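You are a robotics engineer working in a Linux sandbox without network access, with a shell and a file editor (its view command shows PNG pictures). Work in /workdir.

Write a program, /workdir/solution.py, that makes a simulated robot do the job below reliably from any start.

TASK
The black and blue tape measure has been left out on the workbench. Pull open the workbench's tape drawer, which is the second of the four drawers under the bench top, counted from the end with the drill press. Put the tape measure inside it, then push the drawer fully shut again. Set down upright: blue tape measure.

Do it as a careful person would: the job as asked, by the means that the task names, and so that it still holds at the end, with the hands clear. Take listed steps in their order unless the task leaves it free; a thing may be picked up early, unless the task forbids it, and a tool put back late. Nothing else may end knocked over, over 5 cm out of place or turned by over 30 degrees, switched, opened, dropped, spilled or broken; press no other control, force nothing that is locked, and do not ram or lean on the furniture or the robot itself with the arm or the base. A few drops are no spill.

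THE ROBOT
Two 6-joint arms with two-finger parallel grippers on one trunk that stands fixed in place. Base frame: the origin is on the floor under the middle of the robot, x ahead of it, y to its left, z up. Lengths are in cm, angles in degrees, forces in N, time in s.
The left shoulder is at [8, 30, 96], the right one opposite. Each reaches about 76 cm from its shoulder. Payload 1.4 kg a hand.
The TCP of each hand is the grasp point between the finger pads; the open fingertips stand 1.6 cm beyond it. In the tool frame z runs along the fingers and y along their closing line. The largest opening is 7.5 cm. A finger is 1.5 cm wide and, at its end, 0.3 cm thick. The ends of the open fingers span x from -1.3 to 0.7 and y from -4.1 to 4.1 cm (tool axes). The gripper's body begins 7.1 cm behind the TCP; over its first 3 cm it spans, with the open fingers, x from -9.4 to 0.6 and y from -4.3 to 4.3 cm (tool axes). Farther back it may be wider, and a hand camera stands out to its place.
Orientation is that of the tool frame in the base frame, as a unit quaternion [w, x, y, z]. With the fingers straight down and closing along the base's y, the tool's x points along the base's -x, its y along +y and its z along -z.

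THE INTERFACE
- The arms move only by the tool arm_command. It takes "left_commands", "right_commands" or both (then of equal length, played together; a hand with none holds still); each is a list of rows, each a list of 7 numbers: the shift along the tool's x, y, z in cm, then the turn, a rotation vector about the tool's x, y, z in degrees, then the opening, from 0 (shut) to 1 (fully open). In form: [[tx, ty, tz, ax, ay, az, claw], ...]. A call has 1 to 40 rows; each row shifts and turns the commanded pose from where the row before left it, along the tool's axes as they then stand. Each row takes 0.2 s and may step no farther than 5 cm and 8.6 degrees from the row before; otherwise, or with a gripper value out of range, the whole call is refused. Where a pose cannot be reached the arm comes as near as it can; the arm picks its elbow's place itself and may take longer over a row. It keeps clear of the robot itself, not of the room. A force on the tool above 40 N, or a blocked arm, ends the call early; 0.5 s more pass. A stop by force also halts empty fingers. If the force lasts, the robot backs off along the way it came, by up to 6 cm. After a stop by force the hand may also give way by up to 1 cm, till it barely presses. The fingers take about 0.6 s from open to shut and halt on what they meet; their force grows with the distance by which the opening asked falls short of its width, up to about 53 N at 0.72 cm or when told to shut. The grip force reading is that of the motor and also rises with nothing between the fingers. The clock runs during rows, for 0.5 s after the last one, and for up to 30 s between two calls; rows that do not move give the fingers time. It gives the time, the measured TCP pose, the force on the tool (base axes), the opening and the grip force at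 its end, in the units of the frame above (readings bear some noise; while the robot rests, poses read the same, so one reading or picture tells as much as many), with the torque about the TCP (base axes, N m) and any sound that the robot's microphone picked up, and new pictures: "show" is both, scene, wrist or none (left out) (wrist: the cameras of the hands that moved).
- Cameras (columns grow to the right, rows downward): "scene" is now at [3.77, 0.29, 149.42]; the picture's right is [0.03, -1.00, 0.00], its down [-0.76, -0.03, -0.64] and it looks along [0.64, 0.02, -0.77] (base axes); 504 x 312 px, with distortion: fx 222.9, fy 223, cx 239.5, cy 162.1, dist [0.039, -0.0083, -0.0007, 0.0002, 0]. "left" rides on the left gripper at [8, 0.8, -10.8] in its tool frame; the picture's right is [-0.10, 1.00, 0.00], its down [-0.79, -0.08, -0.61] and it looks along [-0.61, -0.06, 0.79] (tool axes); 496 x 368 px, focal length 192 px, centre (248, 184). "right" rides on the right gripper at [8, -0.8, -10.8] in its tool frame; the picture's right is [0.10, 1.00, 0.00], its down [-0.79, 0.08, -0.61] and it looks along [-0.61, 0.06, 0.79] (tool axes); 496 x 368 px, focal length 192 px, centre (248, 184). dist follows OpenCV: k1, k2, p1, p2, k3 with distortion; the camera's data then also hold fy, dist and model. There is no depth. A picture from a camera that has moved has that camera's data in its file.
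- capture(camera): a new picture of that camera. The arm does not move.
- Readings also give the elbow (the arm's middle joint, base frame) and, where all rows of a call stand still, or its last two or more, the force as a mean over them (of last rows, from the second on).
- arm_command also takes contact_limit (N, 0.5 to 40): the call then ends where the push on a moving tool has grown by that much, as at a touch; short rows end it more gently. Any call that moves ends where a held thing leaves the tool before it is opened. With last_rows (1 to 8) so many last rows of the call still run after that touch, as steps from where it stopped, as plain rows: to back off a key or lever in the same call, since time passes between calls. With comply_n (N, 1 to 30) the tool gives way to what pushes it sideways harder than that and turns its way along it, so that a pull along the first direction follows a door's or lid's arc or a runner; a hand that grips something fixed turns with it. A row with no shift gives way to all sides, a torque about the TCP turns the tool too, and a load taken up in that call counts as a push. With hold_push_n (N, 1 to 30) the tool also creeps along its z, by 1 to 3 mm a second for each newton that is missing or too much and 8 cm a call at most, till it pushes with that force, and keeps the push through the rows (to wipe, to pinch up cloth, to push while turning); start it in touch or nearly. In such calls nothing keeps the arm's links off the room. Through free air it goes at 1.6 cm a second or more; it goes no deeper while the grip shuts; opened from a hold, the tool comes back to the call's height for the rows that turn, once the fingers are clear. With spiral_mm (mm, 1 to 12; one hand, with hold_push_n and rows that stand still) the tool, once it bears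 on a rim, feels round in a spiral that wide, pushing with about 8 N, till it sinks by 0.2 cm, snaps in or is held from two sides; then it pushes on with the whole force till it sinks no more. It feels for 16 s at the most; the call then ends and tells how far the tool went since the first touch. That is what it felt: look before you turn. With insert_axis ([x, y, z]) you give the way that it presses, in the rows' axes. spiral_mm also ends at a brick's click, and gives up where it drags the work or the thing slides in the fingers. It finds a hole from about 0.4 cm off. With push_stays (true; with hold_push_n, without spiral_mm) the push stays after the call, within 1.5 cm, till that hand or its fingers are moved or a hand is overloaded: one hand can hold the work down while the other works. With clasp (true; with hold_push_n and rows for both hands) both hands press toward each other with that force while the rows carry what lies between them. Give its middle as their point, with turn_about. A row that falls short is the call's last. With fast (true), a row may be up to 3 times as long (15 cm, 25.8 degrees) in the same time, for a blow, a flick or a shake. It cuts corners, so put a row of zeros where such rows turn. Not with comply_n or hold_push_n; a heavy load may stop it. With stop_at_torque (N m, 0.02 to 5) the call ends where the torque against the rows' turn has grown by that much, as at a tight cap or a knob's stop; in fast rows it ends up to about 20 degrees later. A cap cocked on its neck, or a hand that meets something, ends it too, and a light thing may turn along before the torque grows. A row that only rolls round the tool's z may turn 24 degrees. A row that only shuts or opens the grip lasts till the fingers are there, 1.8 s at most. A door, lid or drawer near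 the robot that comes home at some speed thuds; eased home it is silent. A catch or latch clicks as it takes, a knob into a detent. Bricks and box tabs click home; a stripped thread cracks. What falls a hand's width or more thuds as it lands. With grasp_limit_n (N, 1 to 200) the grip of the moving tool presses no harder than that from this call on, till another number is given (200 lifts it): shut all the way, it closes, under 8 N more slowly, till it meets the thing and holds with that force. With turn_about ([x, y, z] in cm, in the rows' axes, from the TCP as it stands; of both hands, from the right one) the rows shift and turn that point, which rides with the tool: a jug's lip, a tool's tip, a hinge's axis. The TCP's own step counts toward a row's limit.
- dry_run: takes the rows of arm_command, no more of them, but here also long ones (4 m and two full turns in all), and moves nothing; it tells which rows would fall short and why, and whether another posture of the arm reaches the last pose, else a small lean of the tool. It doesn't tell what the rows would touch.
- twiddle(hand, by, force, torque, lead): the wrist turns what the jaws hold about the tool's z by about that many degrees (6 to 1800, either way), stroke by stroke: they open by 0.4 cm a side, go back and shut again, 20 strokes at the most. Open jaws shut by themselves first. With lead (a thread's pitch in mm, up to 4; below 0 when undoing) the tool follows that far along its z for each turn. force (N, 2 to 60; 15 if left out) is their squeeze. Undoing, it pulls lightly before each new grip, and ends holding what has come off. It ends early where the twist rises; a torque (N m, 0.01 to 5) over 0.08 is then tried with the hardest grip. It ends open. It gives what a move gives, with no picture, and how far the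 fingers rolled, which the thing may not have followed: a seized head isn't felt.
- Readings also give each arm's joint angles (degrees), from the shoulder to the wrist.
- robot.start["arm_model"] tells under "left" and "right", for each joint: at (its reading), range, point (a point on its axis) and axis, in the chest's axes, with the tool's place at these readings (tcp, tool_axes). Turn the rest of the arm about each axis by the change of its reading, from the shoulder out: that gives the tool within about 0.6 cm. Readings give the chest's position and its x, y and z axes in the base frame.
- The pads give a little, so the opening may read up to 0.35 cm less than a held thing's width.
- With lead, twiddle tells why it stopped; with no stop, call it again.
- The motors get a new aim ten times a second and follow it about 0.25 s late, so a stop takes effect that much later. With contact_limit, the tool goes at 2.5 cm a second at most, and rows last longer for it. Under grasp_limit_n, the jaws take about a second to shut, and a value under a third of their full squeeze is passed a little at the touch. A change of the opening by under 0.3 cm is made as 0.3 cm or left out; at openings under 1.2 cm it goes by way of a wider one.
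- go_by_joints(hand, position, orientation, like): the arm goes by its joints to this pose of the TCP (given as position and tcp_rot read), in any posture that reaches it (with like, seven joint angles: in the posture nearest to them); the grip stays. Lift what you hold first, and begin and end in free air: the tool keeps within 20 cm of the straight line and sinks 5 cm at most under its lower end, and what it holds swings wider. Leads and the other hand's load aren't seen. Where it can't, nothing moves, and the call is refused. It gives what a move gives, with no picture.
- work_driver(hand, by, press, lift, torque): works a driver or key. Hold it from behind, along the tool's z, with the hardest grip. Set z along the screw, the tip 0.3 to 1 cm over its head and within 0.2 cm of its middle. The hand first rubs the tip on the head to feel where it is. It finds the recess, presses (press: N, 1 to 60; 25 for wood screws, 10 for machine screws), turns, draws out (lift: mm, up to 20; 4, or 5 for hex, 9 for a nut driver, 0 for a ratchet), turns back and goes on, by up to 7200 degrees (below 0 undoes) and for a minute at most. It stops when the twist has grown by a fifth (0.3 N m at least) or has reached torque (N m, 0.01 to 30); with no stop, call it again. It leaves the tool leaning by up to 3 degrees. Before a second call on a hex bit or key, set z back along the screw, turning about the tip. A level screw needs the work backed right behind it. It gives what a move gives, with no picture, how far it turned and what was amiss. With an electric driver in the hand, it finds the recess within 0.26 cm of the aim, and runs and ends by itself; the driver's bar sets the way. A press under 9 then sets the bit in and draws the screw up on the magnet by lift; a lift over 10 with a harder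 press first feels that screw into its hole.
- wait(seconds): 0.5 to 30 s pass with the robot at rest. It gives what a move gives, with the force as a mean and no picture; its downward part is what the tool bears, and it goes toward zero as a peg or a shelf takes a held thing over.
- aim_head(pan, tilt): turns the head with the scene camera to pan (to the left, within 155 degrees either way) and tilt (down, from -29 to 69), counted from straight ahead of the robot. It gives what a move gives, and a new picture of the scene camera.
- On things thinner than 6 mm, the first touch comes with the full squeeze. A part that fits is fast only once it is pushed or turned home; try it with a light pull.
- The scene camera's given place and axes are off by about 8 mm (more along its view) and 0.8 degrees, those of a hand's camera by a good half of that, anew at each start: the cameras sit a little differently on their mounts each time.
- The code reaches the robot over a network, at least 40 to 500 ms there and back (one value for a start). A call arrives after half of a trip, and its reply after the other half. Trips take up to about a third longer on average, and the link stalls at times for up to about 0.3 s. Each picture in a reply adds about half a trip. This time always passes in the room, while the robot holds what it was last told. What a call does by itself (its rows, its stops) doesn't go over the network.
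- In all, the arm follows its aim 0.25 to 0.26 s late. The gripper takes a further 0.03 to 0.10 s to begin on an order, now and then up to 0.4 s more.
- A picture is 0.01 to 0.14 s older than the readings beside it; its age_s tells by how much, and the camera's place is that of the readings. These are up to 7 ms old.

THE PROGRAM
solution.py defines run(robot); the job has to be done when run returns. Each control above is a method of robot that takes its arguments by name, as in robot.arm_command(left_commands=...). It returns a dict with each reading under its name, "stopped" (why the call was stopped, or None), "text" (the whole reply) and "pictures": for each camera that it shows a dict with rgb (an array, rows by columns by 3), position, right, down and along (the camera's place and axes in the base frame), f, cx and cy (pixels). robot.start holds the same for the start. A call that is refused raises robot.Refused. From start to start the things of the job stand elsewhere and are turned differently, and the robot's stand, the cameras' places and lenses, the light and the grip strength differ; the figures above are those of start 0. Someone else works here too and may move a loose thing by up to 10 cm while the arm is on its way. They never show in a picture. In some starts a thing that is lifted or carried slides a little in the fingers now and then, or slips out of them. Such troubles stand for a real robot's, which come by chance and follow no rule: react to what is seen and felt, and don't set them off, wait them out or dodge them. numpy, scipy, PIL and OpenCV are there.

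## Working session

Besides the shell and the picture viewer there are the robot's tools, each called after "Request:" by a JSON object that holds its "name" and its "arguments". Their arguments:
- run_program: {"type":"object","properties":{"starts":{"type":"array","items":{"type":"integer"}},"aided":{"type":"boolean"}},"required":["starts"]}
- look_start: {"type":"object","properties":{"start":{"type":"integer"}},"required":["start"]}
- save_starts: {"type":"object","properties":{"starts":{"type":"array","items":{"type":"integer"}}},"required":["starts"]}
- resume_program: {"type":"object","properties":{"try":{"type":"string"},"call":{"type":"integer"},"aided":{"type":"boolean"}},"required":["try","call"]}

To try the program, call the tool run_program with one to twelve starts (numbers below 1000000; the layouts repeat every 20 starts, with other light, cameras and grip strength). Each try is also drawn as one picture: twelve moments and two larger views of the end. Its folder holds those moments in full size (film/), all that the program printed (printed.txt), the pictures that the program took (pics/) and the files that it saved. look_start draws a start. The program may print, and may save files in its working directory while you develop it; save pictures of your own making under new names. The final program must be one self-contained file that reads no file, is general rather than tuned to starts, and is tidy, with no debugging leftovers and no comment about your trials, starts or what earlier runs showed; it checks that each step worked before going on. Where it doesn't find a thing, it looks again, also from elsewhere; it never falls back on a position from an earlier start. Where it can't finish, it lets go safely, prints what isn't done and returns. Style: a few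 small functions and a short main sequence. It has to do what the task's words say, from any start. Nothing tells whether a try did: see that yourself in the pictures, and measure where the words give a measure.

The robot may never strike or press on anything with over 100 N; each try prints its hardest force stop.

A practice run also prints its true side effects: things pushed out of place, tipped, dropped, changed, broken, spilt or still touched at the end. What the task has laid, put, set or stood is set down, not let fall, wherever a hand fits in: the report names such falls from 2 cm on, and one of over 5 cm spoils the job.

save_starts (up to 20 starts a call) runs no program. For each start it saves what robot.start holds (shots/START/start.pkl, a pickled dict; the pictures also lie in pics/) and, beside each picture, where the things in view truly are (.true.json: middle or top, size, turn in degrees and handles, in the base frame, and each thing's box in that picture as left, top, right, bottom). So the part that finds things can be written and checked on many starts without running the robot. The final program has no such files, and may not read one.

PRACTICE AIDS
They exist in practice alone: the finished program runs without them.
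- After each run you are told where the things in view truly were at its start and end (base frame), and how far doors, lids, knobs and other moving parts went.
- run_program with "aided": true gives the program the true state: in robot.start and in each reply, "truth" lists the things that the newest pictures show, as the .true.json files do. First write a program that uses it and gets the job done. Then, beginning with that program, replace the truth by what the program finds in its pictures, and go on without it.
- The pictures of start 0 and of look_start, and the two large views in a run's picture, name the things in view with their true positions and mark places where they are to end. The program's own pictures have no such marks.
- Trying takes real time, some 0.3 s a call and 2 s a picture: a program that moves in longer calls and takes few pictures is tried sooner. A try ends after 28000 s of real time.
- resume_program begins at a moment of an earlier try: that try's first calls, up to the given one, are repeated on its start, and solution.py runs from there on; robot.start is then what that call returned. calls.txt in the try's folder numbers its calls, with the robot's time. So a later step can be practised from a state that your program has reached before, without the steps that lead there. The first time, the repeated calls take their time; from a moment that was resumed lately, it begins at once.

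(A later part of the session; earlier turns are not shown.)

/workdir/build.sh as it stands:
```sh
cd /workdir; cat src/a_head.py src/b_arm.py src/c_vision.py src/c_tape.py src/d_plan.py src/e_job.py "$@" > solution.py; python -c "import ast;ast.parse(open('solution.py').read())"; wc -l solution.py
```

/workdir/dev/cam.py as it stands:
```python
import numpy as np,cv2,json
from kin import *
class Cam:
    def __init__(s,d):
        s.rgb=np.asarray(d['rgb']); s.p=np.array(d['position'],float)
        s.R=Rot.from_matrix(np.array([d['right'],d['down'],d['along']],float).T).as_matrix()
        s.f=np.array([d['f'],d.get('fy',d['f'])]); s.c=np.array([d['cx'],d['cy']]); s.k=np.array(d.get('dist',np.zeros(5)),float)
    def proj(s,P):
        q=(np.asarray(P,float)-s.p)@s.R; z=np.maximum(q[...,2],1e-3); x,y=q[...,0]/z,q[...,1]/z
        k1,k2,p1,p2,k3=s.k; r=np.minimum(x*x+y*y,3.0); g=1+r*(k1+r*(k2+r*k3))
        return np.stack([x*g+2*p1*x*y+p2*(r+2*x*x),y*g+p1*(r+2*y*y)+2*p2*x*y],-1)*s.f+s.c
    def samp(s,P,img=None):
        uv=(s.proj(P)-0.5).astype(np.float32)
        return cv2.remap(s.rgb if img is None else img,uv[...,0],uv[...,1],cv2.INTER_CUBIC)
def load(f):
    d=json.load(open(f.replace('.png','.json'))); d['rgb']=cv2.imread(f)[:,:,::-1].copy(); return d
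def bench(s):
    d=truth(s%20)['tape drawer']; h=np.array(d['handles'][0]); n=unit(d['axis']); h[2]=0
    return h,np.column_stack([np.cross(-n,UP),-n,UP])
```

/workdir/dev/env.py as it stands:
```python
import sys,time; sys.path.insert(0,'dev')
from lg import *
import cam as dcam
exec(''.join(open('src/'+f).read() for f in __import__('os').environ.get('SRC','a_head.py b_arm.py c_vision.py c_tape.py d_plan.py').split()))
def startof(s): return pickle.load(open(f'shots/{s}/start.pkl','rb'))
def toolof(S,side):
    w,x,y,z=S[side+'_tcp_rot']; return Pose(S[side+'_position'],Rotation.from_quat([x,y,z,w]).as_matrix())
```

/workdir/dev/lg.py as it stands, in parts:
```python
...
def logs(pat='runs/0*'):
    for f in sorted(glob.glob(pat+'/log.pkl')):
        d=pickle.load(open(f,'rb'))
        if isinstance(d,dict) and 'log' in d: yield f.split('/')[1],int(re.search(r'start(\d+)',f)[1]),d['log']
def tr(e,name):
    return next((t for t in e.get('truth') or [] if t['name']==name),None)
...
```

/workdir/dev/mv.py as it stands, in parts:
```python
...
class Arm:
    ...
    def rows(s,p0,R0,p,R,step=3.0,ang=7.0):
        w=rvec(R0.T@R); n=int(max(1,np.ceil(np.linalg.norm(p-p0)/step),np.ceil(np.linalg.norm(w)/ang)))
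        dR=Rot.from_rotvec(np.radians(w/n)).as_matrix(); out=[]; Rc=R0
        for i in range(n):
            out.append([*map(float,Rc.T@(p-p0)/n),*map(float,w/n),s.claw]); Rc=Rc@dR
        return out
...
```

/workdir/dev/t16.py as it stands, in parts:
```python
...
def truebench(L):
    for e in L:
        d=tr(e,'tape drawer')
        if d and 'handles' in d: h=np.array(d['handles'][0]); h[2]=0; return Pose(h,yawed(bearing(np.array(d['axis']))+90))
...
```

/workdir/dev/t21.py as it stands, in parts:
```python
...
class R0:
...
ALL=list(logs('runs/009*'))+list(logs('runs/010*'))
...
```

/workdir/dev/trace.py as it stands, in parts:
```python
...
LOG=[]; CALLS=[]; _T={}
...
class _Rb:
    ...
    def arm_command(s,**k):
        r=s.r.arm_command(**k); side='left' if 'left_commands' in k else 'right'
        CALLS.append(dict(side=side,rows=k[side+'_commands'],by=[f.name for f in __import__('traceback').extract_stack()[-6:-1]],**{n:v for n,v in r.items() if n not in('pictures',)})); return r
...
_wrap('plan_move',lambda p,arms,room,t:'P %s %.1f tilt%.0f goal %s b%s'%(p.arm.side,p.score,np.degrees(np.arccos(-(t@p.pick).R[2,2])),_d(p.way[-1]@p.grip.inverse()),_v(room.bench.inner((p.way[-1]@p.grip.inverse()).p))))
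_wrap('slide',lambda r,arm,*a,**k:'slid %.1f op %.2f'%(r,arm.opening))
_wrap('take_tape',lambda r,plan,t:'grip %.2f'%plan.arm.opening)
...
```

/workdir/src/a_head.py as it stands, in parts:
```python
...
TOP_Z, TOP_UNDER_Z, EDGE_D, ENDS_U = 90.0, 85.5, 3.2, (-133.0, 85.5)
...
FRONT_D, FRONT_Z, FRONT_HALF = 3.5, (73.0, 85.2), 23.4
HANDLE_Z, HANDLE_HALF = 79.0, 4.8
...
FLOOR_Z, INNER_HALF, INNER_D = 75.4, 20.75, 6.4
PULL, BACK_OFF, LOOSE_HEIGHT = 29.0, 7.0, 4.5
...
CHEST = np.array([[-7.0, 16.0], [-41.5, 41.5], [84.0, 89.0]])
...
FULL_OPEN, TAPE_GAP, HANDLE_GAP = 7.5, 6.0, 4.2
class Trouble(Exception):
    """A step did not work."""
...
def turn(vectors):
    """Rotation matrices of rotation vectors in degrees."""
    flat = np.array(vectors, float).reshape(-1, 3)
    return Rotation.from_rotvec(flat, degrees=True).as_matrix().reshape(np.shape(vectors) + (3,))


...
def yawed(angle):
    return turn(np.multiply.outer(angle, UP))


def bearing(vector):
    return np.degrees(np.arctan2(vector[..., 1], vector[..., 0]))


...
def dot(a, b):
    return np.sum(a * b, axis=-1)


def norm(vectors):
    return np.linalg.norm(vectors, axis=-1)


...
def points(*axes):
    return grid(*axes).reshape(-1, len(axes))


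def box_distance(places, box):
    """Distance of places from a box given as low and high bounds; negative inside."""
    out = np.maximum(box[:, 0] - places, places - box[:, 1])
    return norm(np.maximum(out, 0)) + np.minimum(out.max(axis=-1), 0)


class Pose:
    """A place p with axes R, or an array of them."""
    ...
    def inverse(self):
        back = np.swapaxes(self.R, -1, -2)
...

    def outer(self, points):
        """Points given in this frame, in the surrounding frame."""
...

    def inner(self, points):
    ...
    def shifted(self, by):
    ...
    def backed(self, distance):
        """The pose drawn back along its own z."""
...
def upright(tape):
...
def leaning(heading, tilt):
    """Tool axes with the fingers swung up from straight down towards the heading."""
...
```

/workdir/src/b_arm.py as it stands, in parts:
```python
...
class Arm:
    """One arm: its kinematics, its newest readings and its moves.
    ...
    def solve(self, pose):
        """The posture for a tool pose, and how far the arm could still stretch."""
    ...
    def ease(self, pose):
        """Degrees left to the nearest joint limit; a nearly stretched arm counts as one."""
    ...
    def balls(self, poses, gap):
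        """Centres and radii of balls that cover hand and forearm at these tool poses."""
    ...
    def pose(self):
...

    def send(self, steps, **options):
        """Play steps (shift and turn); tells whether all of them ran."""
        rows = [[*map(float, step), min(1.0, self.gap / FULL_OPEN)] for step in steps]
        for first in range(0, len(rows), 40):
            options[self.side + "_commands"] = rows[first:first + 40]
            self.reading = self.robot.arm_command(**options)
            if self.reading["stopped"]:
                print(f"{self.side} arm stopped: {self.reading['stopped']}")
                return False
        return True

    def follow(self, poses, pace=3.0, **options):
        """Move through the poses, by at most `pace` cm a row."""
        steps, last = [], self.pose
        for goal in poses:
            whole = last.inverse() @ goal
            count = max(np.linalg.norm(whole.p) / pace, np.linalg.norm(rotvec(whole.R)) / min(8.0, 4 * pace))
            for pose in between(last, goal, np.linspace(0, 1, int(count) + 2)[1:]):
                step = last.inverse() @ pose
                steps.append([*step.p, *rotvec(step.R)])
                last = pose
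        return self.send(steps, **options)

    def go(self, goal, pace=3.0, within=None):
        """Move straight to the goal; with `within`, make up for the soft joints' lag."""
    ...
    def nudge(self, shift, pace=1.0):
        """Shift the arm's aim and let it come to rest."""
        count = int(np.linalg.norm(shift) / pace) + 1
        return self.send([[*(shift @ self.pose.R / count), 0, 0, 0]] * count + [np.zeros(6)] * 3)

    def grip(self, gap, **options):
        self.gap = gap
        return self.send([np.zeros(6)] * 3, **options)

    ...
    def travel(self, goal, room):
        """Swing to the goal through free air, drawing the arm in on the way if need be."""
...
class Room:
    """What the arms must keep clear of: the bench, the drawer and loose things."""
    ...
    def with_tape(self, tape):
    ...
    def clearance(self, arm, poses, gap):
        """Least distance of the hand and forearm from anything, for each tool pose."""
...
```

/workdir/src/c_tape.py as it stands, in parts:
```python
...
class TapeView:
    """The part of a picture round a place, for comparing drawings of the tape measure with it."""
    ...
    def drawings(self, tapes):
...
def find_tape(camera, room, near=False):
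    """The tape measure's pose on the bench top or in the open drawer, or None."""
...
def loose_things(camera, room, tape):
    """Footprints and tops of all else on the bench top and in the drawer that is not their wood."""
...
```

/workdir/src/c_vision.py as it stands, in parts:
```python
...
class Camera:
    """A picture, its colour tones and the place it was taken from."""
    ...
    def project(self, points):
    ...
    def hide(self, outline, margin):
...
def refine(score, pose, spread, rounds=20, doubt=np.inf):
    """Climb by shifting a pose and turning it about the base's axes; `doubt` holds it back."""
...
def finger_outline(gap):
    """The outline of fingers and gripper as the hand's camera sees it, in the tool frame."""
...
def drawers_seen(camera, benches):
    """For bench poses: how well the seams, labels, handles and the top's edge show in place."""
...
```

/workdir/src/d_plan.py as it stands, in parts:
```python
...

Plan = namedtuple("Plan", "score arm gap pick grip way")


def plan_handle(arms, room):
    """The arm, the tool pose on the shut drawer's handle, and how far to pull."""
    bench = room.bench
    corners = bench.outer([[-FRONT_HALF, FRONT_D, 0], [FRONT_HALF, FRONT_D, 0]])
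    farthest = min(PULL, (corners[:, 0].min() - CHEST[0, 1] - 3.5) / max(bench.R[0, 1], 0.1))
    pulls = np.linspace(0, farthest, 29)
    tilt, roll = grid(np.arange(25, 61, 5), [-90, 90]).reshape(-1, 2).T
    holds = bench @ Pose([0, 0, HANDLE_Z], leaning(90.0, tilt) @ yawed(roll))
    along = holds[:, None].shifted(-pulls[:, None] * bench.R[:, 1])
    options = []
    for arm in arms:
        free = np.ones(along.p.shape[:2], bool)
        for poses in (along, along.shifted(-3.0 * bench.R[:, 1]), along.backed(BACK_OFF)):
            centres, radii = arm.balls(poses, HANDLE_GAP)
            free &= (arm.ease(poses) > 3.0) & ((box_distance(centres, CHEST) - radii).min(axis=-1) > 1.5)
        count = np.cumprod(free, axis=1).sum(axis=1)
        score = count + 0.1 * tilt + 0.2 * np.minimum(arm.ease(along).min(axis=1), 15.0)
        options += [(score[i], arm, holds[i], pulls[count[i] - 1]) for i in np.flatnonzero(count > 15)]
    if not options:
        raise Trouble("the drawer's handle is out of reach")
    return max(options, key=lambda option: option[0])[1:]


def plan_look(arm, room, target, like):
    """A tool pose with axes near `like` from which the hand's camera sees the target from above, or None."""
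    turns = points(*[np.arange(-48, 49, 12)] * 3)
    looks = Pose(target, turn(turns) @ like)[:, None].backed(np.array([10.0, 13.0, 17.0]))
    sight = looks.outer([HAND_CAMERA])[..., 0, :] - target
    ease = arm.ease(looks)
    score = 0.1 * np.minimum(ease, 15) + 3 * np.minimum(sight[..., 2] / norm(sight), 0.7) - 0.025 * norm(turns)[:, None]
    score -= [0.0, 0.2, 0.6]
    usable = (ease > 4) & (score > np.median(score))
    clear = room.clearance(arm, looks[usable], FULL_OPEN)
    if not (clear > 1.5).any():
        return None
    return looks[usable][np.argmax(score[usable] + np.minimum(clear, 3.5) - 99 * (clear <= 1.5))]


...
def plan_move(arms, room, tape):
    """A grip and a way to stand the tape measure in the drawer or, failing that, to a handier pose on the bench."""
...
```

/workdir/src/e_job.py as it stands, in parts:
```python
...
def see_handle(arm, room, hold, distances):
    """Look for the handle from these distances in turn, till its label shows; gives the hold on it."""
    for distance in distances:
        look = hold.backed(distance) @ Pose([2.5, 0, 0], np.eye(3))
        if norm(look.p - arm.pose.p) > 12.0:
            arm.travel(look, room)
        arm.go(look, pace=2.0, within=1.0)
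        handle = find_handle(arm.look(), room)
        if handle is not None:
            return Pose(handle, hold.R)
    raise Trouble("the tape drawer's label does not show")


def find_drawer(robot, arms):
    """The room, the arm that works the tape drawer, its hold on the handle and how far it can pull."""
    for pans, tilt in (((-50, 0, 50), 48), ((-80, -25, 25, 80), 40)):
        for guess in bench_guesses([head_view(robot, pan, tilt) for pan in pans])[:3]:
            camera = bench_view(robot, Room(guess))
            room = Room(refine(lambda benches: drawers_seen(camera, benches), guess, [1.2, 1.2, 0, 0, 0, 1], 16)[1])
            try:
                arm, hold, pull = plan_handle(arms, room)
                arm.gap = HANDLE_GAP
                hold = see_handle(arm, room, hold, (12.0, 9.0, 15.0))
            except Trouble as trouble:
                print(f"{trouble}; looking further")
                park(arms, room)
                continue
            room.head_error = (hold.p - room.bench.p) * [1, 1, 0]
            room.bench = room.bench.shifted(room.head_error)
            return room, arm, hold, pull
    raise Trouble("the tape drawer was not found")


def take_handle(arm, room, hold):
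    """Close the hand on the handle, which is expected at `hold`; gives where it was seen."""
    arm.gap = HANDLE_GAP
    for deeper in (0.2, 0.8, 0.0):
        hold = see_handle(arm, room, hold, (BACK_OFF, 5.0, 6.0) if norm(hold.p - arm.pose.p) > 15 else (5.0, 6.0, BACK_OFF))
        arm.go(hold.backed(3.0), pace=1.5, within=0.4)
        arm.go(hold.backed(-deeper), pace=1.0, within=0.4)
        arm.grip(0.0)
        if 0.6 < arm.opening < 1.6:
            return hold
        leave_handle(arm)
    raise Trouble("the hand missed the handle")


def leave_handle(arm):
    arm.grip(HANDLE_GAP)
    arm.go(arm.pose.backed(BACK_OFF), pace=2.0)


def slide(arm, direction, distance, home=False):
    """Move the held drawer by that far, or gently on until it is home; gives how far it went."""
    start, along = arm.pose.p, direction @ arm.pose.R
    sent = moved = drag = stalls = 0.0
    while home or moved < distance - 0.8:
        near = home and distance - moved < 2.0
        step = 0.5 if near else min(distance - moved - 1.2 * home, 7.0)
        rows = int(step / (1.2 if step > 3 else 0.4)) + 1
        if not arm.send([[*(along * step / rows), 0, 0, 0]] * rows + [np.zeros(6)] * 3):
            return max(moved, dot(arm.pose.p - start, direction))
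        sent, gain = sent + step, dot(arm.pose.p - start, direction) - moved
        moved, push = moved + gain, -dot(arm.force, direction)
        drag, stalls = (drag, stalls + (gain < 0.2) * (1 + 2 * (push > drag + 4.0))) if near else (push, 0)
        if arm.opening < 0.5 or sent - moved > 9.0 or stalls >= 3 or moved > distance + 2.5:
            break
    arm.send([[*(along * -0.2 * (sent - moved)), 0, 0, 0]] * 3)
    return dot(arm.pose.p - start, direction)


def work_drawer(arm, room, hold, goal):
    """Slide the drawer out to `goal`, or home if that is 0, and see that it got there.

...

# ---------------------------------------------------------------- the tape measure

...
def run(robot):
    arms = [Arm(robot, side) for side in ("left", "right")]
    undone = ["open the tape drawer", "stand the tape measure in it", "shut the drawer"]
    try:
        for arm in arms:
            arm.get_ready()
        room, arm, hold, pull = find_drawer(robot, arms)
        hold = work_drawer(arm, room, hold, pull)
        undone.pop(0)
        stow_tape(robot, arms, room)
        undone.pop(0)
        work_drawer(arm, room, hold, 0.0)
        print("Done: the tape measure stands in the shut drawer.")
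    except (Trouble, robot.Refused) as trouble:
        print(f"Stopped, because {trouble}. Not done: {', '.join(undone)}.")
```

```bash
cd /workdir && python - <<'EOF'
s=open('src/d_plan.py').read()
a=s.index('def plan_handle'); b=s.index('def plan_look')
s=s[:a]+'''def drawn(room, hold, lean, distance):
    """A hold on the handle with the drawer that much farther out; it steepens by `lean` degrees a cm."""
    along, inward, _ = room.bench.R.T
    return Pose(hold.p - np.multiply.outer(distance, inward), turn(np.multiply.outer(-lean * distance, along)) @ hold.R)


def plan_handle(arms, room):
    """The arm for the drawer, its hold on the shut drawer's handle, its lean on the way, and how far to pull."""
    bench = room.bench
    corners = bench.outer([[-FRONT_HALF, FRONT_D, 0], [FRONT_HALF, FRONT_D, 0]])
    pulls = np.linspace(0, min(PULL, (corners[:, 0].min() - CHEST[0, 1] - 3.5) / max(bench.R[0, 1], 0.1)), 29)
    tilt, roll, lean = points(np.arange(25, 61, 5), [-90, 90], [0, 0.2, 0.4, 0.6]).T
    holds = bench @ Pose([0, 0, HANDLE_Z], leaning(90.0, tilt) @ yawed(roll))
    along = drawn(room, holds[:, None], lean[:, None], pulls)
    options = []
    for arm in arms:
        free = np.outer(arm.ease(drawn(room, holds, lean, -6.0)) > 8.0, pulls >= 0)     # soft joints aim well ahead
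        free &= tilt[:, None] - np.outer(lean, pulls) > 22.0
        for poses in (along, along.shifted(-3.0 * bench.R[:, 1]), along.backed(BACK_OFF)):
            centres, radii = arm.balls(poses, HANDLE_GAP)
            free &= (arm.ease(poses) > 3.0) & ((box_distance(centres, CHEST) - radii).min(axis=-1) > 1.5)
        count = np.cumprod(free, axis=1).sum(axis=1)
        score = count + 0.1 * tilt - 5.0 * lean + 0.2 * np.minimum(arm.ease(along).min(axis=1), 15.0)
        options += [(score[i], Handle(arm, holds[i], lean[i], pulls[count[i] - 1])) for i in np.flatnonzero(count > 15)]
    if not options:
        raise Trouble("the drawer's handle is out of reach")
    return max(options, key=lambda option: option[0])[1]


'''+s[b:]
s=s.replace('Plan = namedtuple','Handle = namedtuple("Handle", "arm hold lean pull")\nPlan = namedtuple')
open('src/d_plan.py','w').write(s)

s=open('src/b_arm.py').read()
s=s.replace('''    def follow(self, poses, pace=3.0, **options):
        """Move through the poses, by at most `pace` cm a row."""
        steps, last = [], self.pose
''','''    def follow(self, poses, pace=3.0, start=None, pause=0):
        """Move through the poses, by at most `pace` cm a row; the steps count from `start` or the measured pose."""
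        steps, last = [], start or self.pose
''').replace("        return self.send(steps, **options)\n","        return self.send(steps + [np.zeros(6)] * pause)\n")
s=s.replace('''    def send(self, steps, **options):''','''    def send(self, steps):''').replace('''            options[self.side + "_commands"] = rows[first:first + 40]
            self.reading = self.robot.arm_command(**options)
''','''            self.reading = self.robot.arm_command(**{self.side + "_commands": rows[first:first + 40]})
''')
s=s.replace('''        count = int(np.linalg.norm(shift) / pace) + 1
        return self.send([[*(shift @ self.pose.R / count), 0, 0, 0]] * count + [np.zeros(6)] * 3)
''','''        return self.follow([self.pose.shifted(shift)], pace, pause=3)
''').replace('''    def grip(self, gap, **options):
        self.gap = gap
        return self.send([np.zeros(6)] * 3, **options)''','''    def grip(self, gap):
        self.gap = gap
        self.follow([], pause=3)''')
open('src/b_arm.py','w').write(s)

s=open('src/e_job.py').read()
s=s.replace('''"""The room, the arm that works the tape drawer, its hold on the handle and how far it can pull."""''','''"""The room, and how to work the tape drawer's handle."""''')
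s=s.replace('''                arm, hold, pull = plan_handle(arms, room)
                arm.gap = HANDLE_GAP
                hold = see_handle(arm, room, hold, (12.0, 9.0, 15.0))
''','''                handle = plan_handle(arms, room)
                hold = see_handle(handle.arm, room, handle.hold, (12.0, 9.0, 15.0))
''').replace("return room, arm, hold, pull","return room, handle._replace(hold=hold)")
s=s.replace('''    for distance in distances:
        look = hold''','''    arm.gap = HANDLE_GAP
    for distance in distances:
        look = hold''')
a=s.index('def take_handle'); b=s.index('# ---------------------------------------------------------------- the tape measure')
s=s[:a]+'''def take_handle(arm, room, hold):
    """Close the hand on the handle, which is expected at `hold`; gives where it was seen."""
    for deeper in (0.2, 0.8, 0.0):
        hold = see_handle(arm, room, hold, (6.0, 5.0, BACK_OFF))
        arm.go(hold.backed(3.0), pace=1.5, within=0.4)
        arm.go(hold.backed(-deeper), pace=1.0, within=0.4)
        arm.grip(0.0)
        if 0.6 < arm.opening < 1.6:
            return hold
        leave_handle(arm)
    raise Trouble("the hand missed the handle")


def leave_handle(arm):
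    arm.grip(HANDLE_GAP)
    arm.go(arm.pose.backed(BACK_OFF), pace=2.0)


def slide(handle, room, goal):
    """Move the held drawer till it stands out by `goal`, or gently on until it is home if that is 0."""
    arm, start = handle.arm, handle.arm.pose
    sense, distance = np.sign(goal - room.pulled), abs(goal - room.pulled)
    direction = -sense * room.bench.R[:, 1]
    sent = moved = drag = stalls = 0.0
    while not goal or moved < distance - 0.8:
        near = not goal and distance - moved < 2.0
        step = 0.5 if near else min(distance - moved - (0.0 if goal else 1.2), 7.0)
        aims = drawn(room, start, handle.lean, sense * np.array([sent, sent + step]))
        free = arm.follow(aims[1:], 1.2 if step > 3 else 0.4, start=aims[0], pause=3)
        gain, push = dot(arm.pose.p - start.p, direction) - moved, -dot(arm.force, direction)
        moved, sent = moved + gain, sent + step if free else moved + gain
        if not near:
            drag = push
        elif gain < 0.2:
            stalls += 3 if push > drag + 4.0 else 1
        if not free or arm.opening < 0.5 or stalls >= 3 or sent - moved > 9.0 or moved > distance + 2.0:
            break
    arm.nudge(-0.6 * (sent - moved) * direction)
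    room.pulled = max(room.pulled + sense * moved, 0.0)


def work_drawer(handle, room, goal):
    """Slide the drawer out to `goal`, or home if that is 0, and see that it got there; gives the handle as seen."""
    arm = handle.arm
    try:
        for _ in range(3):
            seen = take_handle(arm, room, drawn(room, handle.hold, handle.lean, room.pulled))
            if not room.pulled:
                handle = handle._replace(hold=seen)
            slide(handle, room, goal)
            leave_handle(arm)
            seen = see_handle(arm, room, drawn(room, handle.hold, handle.lean, room.pulled), (6.0, 5.0, BACK_OFF))
            room.pulled = max(dot(handle.hold.p - seen.p, room.bench.R[:, 1]), 0.0)
            if room.pulled > goal - 4.0 if goal else room.pulled < 0.8:
                return handle
    finally:
        arm.travel(arm.rest, room)
    raise Trouble(f"the drawer stands {room.pulled:.0f} cm out and does not move on")


'''+s[b:]
s=s.replace('''        room, arm, hold, pull = find_drawer(robot, arms)
        hold = work_drawer(arm, room, hold, pull)
''','''        room, handle = find_drawer(robot, arms)
        handle = work_drawer(handle, room, handle.pull)
''').replace("work_drawer(arm, room, hold, 0.0)","work_drawer(handle, room, 0.0)")
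open('src/e_job.py','w').write(s)
s=open('dev/trace.py').read()
s=s.replace("lambda r,arm,*a,**k:'slid %.1f op %.2f'%(r,arm.opening)","lambda r,h,room,goal:'slid to %.1f op %.2f'%(room.pulled,h.arm.opening)")
open('dev/trace.py','w').write(s)
EOF
cat > dev/t22.py <<'EOF'
exec(open('dev/t21.py').read().split("if __name__")[0])
for n,s,L in ALL:
    arms=[Arm(R0(startof(s)),k) for k in('left','right')]; room=Room(truebench(L)); h=plan_handle(arms,room)
    print(s,h.arm.side,'tilt %.0f lean %.1f pull %.1f'%(np.degrees(np.arccos(-h.hold.R[2,2])),h.lean,h.pull),'stretch',h.arm.solve(drawn(room,h.hold,h.lean,np.array([-6.,0])))[1],end=' | ')
EOF
python dev/t22.py; sh build.sh dev/trace.py
```

```text
1208 solution.pyTraceback (most recent call last):
  File "/workdir/dev/t22.py", line 1, in <module>
    exec(open('dev/t21.py').read().split("if __name__")[0])
    ~~~~^^^^^^^^^^^^^^^^^^^^^^^^^^^^^^^^^^^^^^^^^^^^^^^^^^^
  File "<string>", line 1
    exec(open('dev/t16.py').read().split("
                                         ^
SyntaxError: unterminated string literal (detected at line 1)
```

```bash
cd /workdir && cat > dev/base.py <<'EOF'
exec(open('dev/env.py').read())
def truebench(L):
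    for e in L:
        d=tr(e,'tape drawer')
        if d and 'handles' in d: h=np.array(d['handles'][0]); h[2]=0; return Pose(h,yawed(bearing(np.array(d['axis']))+90))
def desc(T):
    k=np.argmax(np.abs(T.R[2])); return '%s%s'%('+' if T.R[2,k]>0 else '-','xyz'[k])
class R0:
    def __init__(s,S): s.start=S
def setup(s,L):
    arms=[Arm(R0(startof(s)),k) for k in('left','right')]
    e=[e for e in L if e['tag']=='survey'][0]; B=truebench(L); c=Camera([e for e in L if e['tag']=='aim'][0]['pic'])
    Bs=refine(lambda B: drawers_seen(c,B), B, [1.2,1.2,0,0,0,1],16)[1]; room=Room(Bs,e['pulled']); c=Camera(e['pic'])
    T=find_tape(c,room); room.loose=loose_things(c,room,T); room.bench=B
    return arms,room,B@Bs.inverse()@T
def tell(room,plan):
    G=plan.way[-1]@plan.grip.inverse(); 
    return '%s %.1f goal %s %s tilt %.0f'%(plan.arm.side[0],plan.score,room.bench.inner(G.p).round(),desc(G),np.degrees(np.arccos(-plan.way.R[-1,2,2])))
def show(c,rgb,T,n=128):
    V=TapeView(c,T.p,16,n); im=cv2.warpAffine(255*(rgb/255)**.7*(.6+.4*c.free[...,None]),np.column_stack([np.eye(2),-V.corner])*V.zoom,V.size)
    d=next(V.drawings(T[None])).sum(-1); im[(d!=np.roll(d,1,0))|(d!=np.roll(d,1,1))]=0,255,0; return im
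def cam_of(e):
    c=Camera(e['pic'])
    if e['tag']=='hand': tool=Pose(*e['tool']); c.pose=c.pose.shifted(tool.R@e['mount']); c.hide(c.project(tool.outer(finger_outline(e['gap']))),2)
    return c
def old(): return list(logs('runs/009*'))+list(logs('runs/010*'))
EOF
sed -i "1s/.*/exec(open('dev\/base.py').read())/; s/in ALL/in old()/" dev/t22.py; python dev/t22.py
```

```text
0 left tilt 55 lean 0.0 pull 29.0 stretch [3.51 9.3 ] | 13 right tilt 60 lean 0.4 pull 29.0 stretch [1.45 7.03] | 2 left tilt 60 lean 0.2 pull 28.0 stretch [1.21 6.95] | 3 left tilt 45 lean 0.0 pull 26.9 stretch [1.9  7.82] | 4 left tilt 30 lean 0.0 pull 24.9 stretch [1.06 5.87] | 5 left tilt 60 lean 0.2 pull 28.0 stretch [1.18 6.92] | 11 left tilt 60 lean 0.0 pull 29.0 stretch [3.08 8.68] | 12 left tilt 60 lean 0.0 pull 29.0 stretch [3.11 8.7 ] | 14 left tilt 55 lean 0.0 pull 29.0 stretch [3.5  9.28] | 15 left tilt 60 lean 0.0 pull 29.0 stretch [3.1  8.69] | 16 left tilt 55 lean 0.0 pull 29.0 stretch [3.46 9.24] | 17 left tilt 45 lean 0.0 pull 26.9 stretch [1.92 7.84] | 18 left tilt 60 lean 0.4 pull 29.0 stretch [1.54 7.12] | 19 left tilt 60 lean 0.0 pull 29.0 stretch [3.08 8.68] | 6 left tilt 60 lean 0.0 pull 29.0 stretch [3.09 8.69] | 7 left tilt 55 lean 0.0 pull 29.0 stretch [3.48 9.26] | 8 left tilt 55 lean 0.0 pull 29.0 stretch [3.51 9.29] | 9 left tilt 55 lean 0.0 pull 29.0 stretch [3.48 9.27] | 
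```

```bash
cd /workdir && sed -i 's/lean, -6.0)) > 8.0/lean, -8.0)) > 8.0/' src/d_plan.py && python dev/t22.py; sh build.sh dev/trace.py
```

```text
0 left tilt 55 lean 0.0 pull 29.0 stretch [3.51 9.3 ] | 1208 solution.pyTraceback (most recent call last):
  File "/workdir/dev/t22.py", line 3, in <module>
    arms=[Arm(R0(startof(s)),k) for k in('left','right')]; room=Room(truebench(L)); h=plan_handle(arms,room)
                                                                                      ~~~~~~~~~~~^^^^^^^^^^^
  File "<string>", line 745, in plan_handle
Trouble: the drawer's handle is out of reach
```

Request:
{"name": "run_program", "arguments": {"starts": [4,18,3]}}

```text
start 4: the program ran to its end; ended at 148 s after 83 calls; force stops 0; side effects: none; picture: runs/017_start4/film.png
truly, at the start (base frame, cm): tape drawer middle [77.4, 4.3, 77.7], slid to 0.0 (shut 0.0, open 33.0); tape measure middle [64.4, -7.9, 93.3], turned -138.0 degrees; pine block middle [65.5, -27.0, 91.9], turned -90.0 degrees; sanding block middle [63.1, 43.0, 91.5], turned -180.0 degrees; pine block middle [72.5, -27.0, 91.9], turned -90.0 degrees; pine block middle [79.5, -27.0, 91.9], turned -90.0 degrees; rag drawer middle [77.4, -43.2, 77.7], slid to 0.0 (shut 0.0, open 33.0); rechargeable battery middle [65.5, 62.0, 90.7], turned -180.0 degrees
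truly, at the end (base frame, cm): tape drawer middle [77.4, 4.3, 77.7], slid to -0.0 (shut 0.0, open 33.0); sanding block middle [63.1, 43.0, 91.5], turned -180.0 degrees
truly, parts that move: tape drawer slides from 0 (shut) to 330 (open) mm: 0 at the start, 0 to 248.2 on the way, -0 at the end; rag drawer slides from 0 (shut) to 330 (open) mm: 0 at the start, 0 to 0 on the way, 0 at the end; ultrasonic bath timer knob turns from 0 (shut) to 270 (open) degrees: 0 at the start, 0 to 0 on the way, 0 at the end; ultrasonic bath power button slides from 0 (shut) to 2 (open) mm: -0 at the start, -0 to -0 on the way, -0 at the end
H [-0.5,0.1,78.8]
H [0.3,0.1,78.8]
slid to 24.9 op 0.97
H [-0.3,-24.1,79.5]
S [64.1,-6.7,93.3] +z y-139 b[12.,8.8,93.3]
P right 9.8 tilt45 goal [50.4,-6.8,78.8] +z y120 b[12.,-4.9,78.8]
F 1.91 [64.6,-6.8,94.4] +z y-133
T 1.85 [-0.7,-1.1,0.6]
T 1.83 [-0.1,-0.1,0.]
grip 3.19
down [51.,-6.8,81.]
S [51.3,-6.7,78.8] +z y124 b[11.9,-4.,78.8]
H [-0.2,-24.2,79.4]
slid to 0.0 op 0.97
H [0.5,0.,78.9]
Done: the tape measure stands in the shut drawer.

start 18: the program ran to its end; ended at 143 s after 79 calls; force stops 0; side effects: none; picture: runs/017_start18/film.png
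truly, at the start (base frame, cm): tape drawer middle [71.9, -30.5, 77.7], slid to 0.0 (shut 0.0, open 33.0); tape measure middle [51.5, -31.8, 93.3], turned -48.0 degrees; pine block middle [41.4, -44.2, 91.9], turned -135.0 degrees; pine block middle [46.3, -49.1, 91.9], turned -135.0 degrees; pine block middle [51.3, -54.1, 91.9], turned -135.0 degrees; rag drawer middle [38.3, -64.1, 77.7], slid to 0.0 (shut 0.0, open 33.0)
truly, at the end (base frame, cm): tape drawer middle [71.9, -30.5, 77.7], slid to -0.0 (shut 0.0, open 33.0); pine block middle [41.4, -44.2, 91.9], turned -135.0 degrees; pine block middle [46.3, -49.1, 91.9], turned -135.0 degrees; chuck guard middle [36.1, -68.6, 117.5], turned to 100.0 degrees (shut 0.0, open 100.0); pine block middle [51.3, -54.1, 91.9], turned -135.0 degrees; rag drawer middle [38.3, -64.1, 77.7], slid to 0.0 (shut 0.0, open 33.0); drill chuck middle [39.2, -80.3, 116.1], turned to 0.0 degrees (shut 0.0, open 360.0); drill quill middle [39.2, -80.3, 120.9], slid to -0.0 (shut 0.0, open 5.5)
truly, parts that move: tape drawer slides from 0 (shut) to 330 (open) mm: 0 at the start, 0 to 201.1 on the way, -0 at the end; rag drawer slides from 0 (shut) to 330 (open) mm: 0 at the start, 0 to 0 on the way, 0 at the end; chuck guard turns from 0 (shut) to 100 (open) degrees: 100 at the start, 100 to 100 on the way, 100 at the end; drill switch turns from 0 (shut) to 50 (open) degrees: -0 at the start, -0 to -0 on the way, -0 at the end; drill chuck turns from 0 (shut) to 360 (open) degrees: 0 at the start, 0 to 0 on the way, 0 at the end; drill quill slides from 0 (shut) to 55 (open) mm: -0 at the start, -0 to -0 on the way, -0 at the end; ultrasonic bath timer knob turns from 0 (shut) to 270 (open) degrees: 0 at the start, 0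 to 0 on the way, 0 at the end
H [-0.6,-4.2,79.7]
H [0.1,0.,79.5]
slid to 21.3 op 0.99
H [0.6,-20.5,79.5]
S [50.9,-30.8,93.3] +z y-52 b[15.4,9.,93.4]
P right 14.3 tilt24 goal [41.9,-19.7,78.8] +z y44 b[14.,-5.1,78.8]
F 1.79 [51.7,-31.4,94.3] +z y-48
T 1.95 [-0.3,-0.1,0.2]
T 1.97 [0.,0.,-0.4]
grip 3.16
down [42.8,-19.6,83.]
S [42.5,-18.1,78.8] +z y-132 b[12.5,-5.9,78.8]
H [0.5,-20.5,79.4]
slid to 0.0 op 0.99
H [0.1,0.,79.7]
Done: the tape measure stands in the shut drawer.

start 3: the program ran to its end; ended at 138 s after 73 calls; force stops 0; side effects: none; picture: runs/017_start3/film.png
truly, at the start (base frame, cm): tape drawer middle [68.4, -27.0, 77.7], slid to 0.0 (shut 0.0, open 33.0); tape measure middle [52.7, -26.5, 93.3], turned 176.0 degrees; pine block middle [37.8, -40.7, 91.9], turned -135.0 degrees; pine block middle [42.8, -45.6, 91.9], turned -135.0 degrees; pine block middle [47.7, -50.6, 91.9], turned -135.0 degrees; rag drawer middle [34.8, -60.6, 77.7], slid to 0.0 (shut 0.0, open 33.0)
truly, at the end (base frame, cm): tape drawer middle [68.4, -27.0, 77.7], slid to 0.0 (shut 0.0, open 33.0); pine block middle [37.8, -40.7, 91.9], turned -135.0 degrees; chuck guard middle [32.6, -65.1, 117.5], turned to 100.0 degrees (shut 0.0, open 100.0); pine block middle [42.8, -45.6, 91.9], turned -135.0 degrees; pine block middle [47.7, -50.6, 91.9], turned -135.0 degrees; drill chuck middle [35.7, -76.7, 116.1], turned to 0.0 degrees (shut 0.0, open 360.0); drill quill middle [35.7, -76.7, 120.9], slid to -0.0 (shut 0.0, open 5.5); rag drawer middle [34.8, -60.6, 77.7], slid to 0.0 (shut 0.0, open 33.0); drill speed dial middle [44.6, -76.3, 129.0], turned to -0.0 degrees (shut 0.0, open 120.0)
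truly, parts that move: tape drawer slides from 0 (shut) to 330 (open) mm: 0 at the start, 0 to 264.4 on the way, 0 at the end; rag drawer slides from 0 (shut) to 330 (open) mm: 0 at the start, 0 to 0 on the way, 0 at the end; chuck guard turns from 0 (shut) to 100 (open) degrees: 100 at the start, 100 to 100 on the way, 100 at the end; drill chuck turns from 0 (shut) to 360 (open) degrees: 0 at the start, 0 to 0 on the way, 0 at the end; drill quill slides from 0 (shut) to 55 (open) mm: -0 at the start, -0 to -0 on the way, -0 at the end; drill speed dial turns from 0 (shut) to 120 (open) degrees: -0 at the start, -0 to -0 on the way, -0 at the end; drill switch turns from 0 (shut) to 50 (open) degrees: -0 at the start, -0 to -0 on the way, -0 at the end; ultrasonic bath timer knob turns from 0 (shut) to 270 (open) degrees: 0 at the start, 0 to 0 on the way, 0 at the end
H [0.5,-0.,79.]
H [0.,-0.,79.1]
slid to 26.6 op 0.98
H [0.3,-26.5,78.9]
S [52.1,-26.2,93.3] +z y177 b[11.,10.5,93.3]
P right 15.6 tilt16 goal [37.6,-12.9,78.7] +z y164 b[12.,-9.1,78.7]
F 1.93 [51.9,-26.6,92.4] +z y178
T 1.96 [-0.,-0.1,0.7]
T 1.92 [0.2,-0.,-0.]
grip 3.22
down [38.5,-12.8,81.]
S [37.9,-12.1,78.8] +z y180 b[11.3,-9.5,78.7]
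H [0.3,-26.5,78.9]
slid to 0.0 op 0.98
H [-0.1,0.,79.2]
Done: the tape measure stands in the shut drawer.
```

```bash
cd /workdir && python - <<'EOF'
s=open('src/d_plan.py').read()
s=s.replace("""        free = np.outer(arm.ease(drawn(room, holds, lean, -8.0)) > 8.0, pulls >= 0)     # soft joints aim well ahead
        free &= tilt[:, None] - np.outer(lean, pulls) > 22.0
""","""        free = tilt[:, None] - np.outer(lean, pulls) > 22.0
""")
s=s.replace("""        score = count + 0.1 * tilt - 5.0 * lean + 0.2 * np.minimum(arm.ease(along).min(axis=1), 15.0)
""","""        spare_reach = np.minimum(arm.solve(holds)[1], 7.0)      # the soft arm aims well ahead when it pushes
        score = count + 2.0 * spare_reach + 0.1 * tilt - 4.0 * lean + 0.2 * np.minimum(arm.ease(along).min(axis=1), 15.0)
""")
open('src/d_plan.py','w').write(s)
EOF
python dev/t22.py; sh build.sh dev/trace.py
cat > dev/t23.py <<'EOF'
exec(open('dev/base.py').read())
rng=np.random.default_rng(int(sys.argv[1])); A={s:L for n,s,L in old()}
for s in map(int,sys.argv[3:]):
    arms,room,T0=setup(s,A[s])
    for k in range(int(sys.argv[2])):
        while 1:
            top=rng.random()<.3; u,d=(rng.uniform(2,21),rng.uniform(6,14)) if top else (rng.uniform(0,17),rng.uniform(-17,2))
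            T=room.bench@Pose([u,d,(TOP_Z if top else FLOOR_Z)+1.6],yawed(rng.uniform(0,360))@turn([rng.choice([-90,90]),0,0]))
            if min(t.query([u,d])[0] for t,_ in room.loose)>3.8: break
        t0=time.time(); out=[]; head=bearing(room.bench.R.T@T.R[:,2])
        try:
            for it in range(4):
                plan=plan_move(arms,room,T); pick=T@plan.pick; look=plan_look(plan.arm,room.with_tape(T),T.p,pick.R)
                T=plan.way[-1]@plan.grip.inverse(); out.append('%s%.0f>%s%s%s'%(plan.arm.side[0],np.degrees(np.arccos(-pick.R[2,2])),desc(T),'T' if T.p[2]>85 else 'D','' if look else '(nolook)'))
                if upright(T) and T.p[2]<85: break
        except Trouble as e: out.append('FAIL')
        print('%d(%.0f,%.0f,%.0f)'%(s,u,d,head),*out,'%.0fs'%(time.time()-t0),end=' | ')
    print()
EOF
python dev/t23.py 0 14 19 0 18 4 13
```

```text
0 left tilt 55 lean 0.0 pull 29.0 stretch [3.51 9.3 ] | 13 right tilt 60 lean 0.4 pull 29.0 stretch [1.45 7.03] | 2 left tilt 60 lean 0.4 pull 29.0 stretch [1.39 6.95] | 3 left tilt 45 lean 0.0 pull 26.9 stretch [1.9  7.82] | 4 left tilt 35 lean 0.4 pull 25.9 stretch [3.39 7.41] | 5 left tilt 60 lean 0.4 pull 29.0 stretch [1.36 6.92] | 11 left tilt 60 lean 0.0 pull 29.0 stretch [3.08 8.68] | 12 left tilt 60 lean 0.0 pull 29.0 stretch [3.11 8.7 ] | 14 left tilt 55 lean 0.0 pull 29.0 stretch [3.5  9.28] | 15 left tilt 60 lean 0.0 pull 29.0 stretch [3.1  8.69] | 16 left tilt 55 lean 0.0 pull 29.0 stretch [3.46 9.24] | 17 left tilt 45 lean 0.0 pull 26.9 stretch [1.92 7.84] | 18 left tilt 60 lean 0.4 pull 29.0 stretch [1.54 7.12] | 19 left tilt 60 lean 0.0 pull 29.0 stretch [3.08 8.68] | 6 left tilt 60 lean 0.0 pull 29.0 stretch [3.09 8.69] | 7 left tilt 55 lean 0.0 pull 29.0 stretch [3.48 9.26] | 8 left tilt 55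 lean 0.0 pull 29.0 stretch [3.51 9.29] | 9 left tilt 55 lean 0.0 pull 29.0 stretch [3.48 9.27] | 1208 solution.py
19(10,-3,106) FAIL 0s | 19(14,-17,-141) r8>+yT r56>+zT r24>+zD 1s | 19(3,-1,-75) r56>+zT r24>+zD 1s | 19(10,6,135) r44>-yT r44>+zT r28>+zD 1s | 19(10,-10,-91) r12>+zT r28>+zD 1s | 19(12,-5,158) r32>+yT r56>+zT r24>+zD 1s | 19(16,10,-158) r32>-yT r56>+zT r24>+zD 1s | 19(15,1,39) FAIL 0s | 19(10,-11,51) r12>+zT r28>+zD 1s | 19(4,-0,-69) r56>+zT r24>+zD 1s | 19(10,8,123) r48>-yT r44>+zT r28>+zD 1s | 19(5,-4,-18) r40>+zT r28>+zD 1s | 19(16,-8,63) FAIL 1s | 19(16,-8,-177) r8>+yT r56>+zT r24>+zD 2s | 
0(9,-2,-121) r18>+zT r28>+zD 1s | 0(16,-15,172) r14>+yT r56>+zT r16>+zD 2s | 0(16,-17,41) r16>-yT r56>+zT r24>+zD 1s | 0(3,1,-130) FAIL 0s | 0(12,10,-115) r56>+zT r28>+zD 1s | 0(16,11,-80) r56>+zT r16>+zD 1s | 0(16,10,-116) r28>+zT r24>+zD 1s | 0(18,7,-146) r20>+zT r16>+zD 1s | 0(10,-12,177) r4>-yT r56>+zT r20>+zD 2s | 0(14,-6,14) r4>+yT r56>+zT r16>+zD 2s | 0(14,-5,-105) r12>+zT r16>+zD 1s | 0(10,-1,142) FAIL 0s | 0(15,-16,-154) r8>+yT r48>+zT r16>+zD 2s | 0(5,-4,-110) r36>+yT r56>+zT r28>+zD 2s | 
18(17,-2,21) r8>+yT r56>+zT r20>+zD 1s | 18(15,-7,-146) r12>+zT r24>+zD 1s | 18(16,1,179) FAIL 0s | 18(10,13,112) r48>+yT r48>+zT r20>+zD 2s | 18(10,-17,8) r25>-yT r48>+zT r24>+zD 1s | 18(10,-11,158) r12>+zT r24>+zD 1s | 18(13,11,-104) r56>+zT r20>+zD 1s | 18(11,12,-26) r48>+zT r20>+zD 1s | 18(16,7,-128) r28>+zT r24>+zD 1s | 18(8,0,-174) r56>+yT r56>+zT r36>+zD 1s | 18(3,7,-137) r52>+yT r56>+zT r32>+zD 1s | 18(8,-7,14) r16>-yT r56>+zT r24>+zD 2s | 18(13,8,-159) r16>+zT r20>+zD 1s | 18(3,1,18) FAIL 0s | 
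4(14,-6,-34) FAIL 0s | 4(18,9,27) FAIL 0s | 4(13,-8,-118) l36>-yT l56>-yT l56>-yT l56>-yT 2s | 4(15,12,-162) FAIL 0s | 4(14,-13,40) FAIL 1s | 4(14,-14,-17) FAIL 0s | 4(14,-9,-97) FAIL 0s | 4(9,-3,59) FAIL 0s | 4(12,-11,6) FAIL 1s | 4(12,-1,-127) r56>+yT r56>+yT r56>+yT r56>+yT 1s | 4(16,11,-153) FAIL 0s | 4(14,2,36) FAIL 0s | 4(13,-9,-58) FAIL 1s | 4(16,8,-21) r56>+yT r56>+yT r56>+yT r56>+yT 1s | 
13(8,0,-59) FAIL 0s | 13(16,-13,-86) l44>-yT l56>+zT l36>+zD 1s | 13(5,13,14) l65>-yT l56>+zT l36>+zD 1s | 13(13,6,167) l57>+zT l36>+zD 0s | 13(11,-5,-63) l36>+yT l56>+zT l36>+zD 1s | 13(7,2,63) FAIL 0s | 13(13,12,139) FAIL 0s | 13(15,-11,176) l56>+zT l36>+zD 1s | 13(10,-8,-178) l36>+zT l36>+zD 1s | 13(13,8,81) l57>-yT l52>+zT l36>+zD 1s | 13(11,9,-6) l65>+yT l56>+zT l36>+zD 1s | 13(12,-15,37) l52>+yT l52>+zT l36>+zD 1s | 13(18,13,51) FAIL 0s | 13(14,-4,-149) l56>+zT l36>+zD 1s | 
```

```bash
cd /workdir && cat > dev/tip.py <<'EOF'

# ---- development harness: the first carry ends with the tape measure on its side
_carry=carry; _N=[0]
def carry(plan,error):
    _N[0]+=1
    if _N[0]>1: return _carry(plan,error)
    rng=np.random.default_rng(); arm=plan.arm; room=_T['room']; G=plan.way[-1]@plan.grip.inverse()
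    top=rng.random()<0.25
    if top: arm.follow(plan.way[:2],1.0); G=arm.pose@plan.grip.inverse(); G=Pose([*G.p[:2],94.5+error[2]],G.R)
    else: _carry(plan,error); G=G.shifted([*rng.uniform(-1.5,1.5,2),1.8+error[2]])
    O=[Pose(G.p,yawed(rng.uniform(-50,50))@G.R@turn([s*36,0,0]))@plan.grip for s in(-1,1)*12]
    O=[o for o in O if arm.ease(o)>5 and room.clearance(arm,o[None],6)[0]>1.2]
    if O: arm.go(O[0],pace=1.5,within=.8)
    arm.grip(7.5); arm.go(arm.pose.backed(4.0)); print('TIPPED',len(O))
_sv=survey
def survey(robot,arms,room):
    r=_sv(robot,arms,room); t=next((t for t in LOG[-1]['truth'] or [] if t['name']=='tape measure'),None)
    if t: print('  true',t['centre'],t['yaw'],t['tilt'])
    return r
EOF
sh build.sh dev/trace.py dev/tip.py
```

```text
1227 solution.py
```

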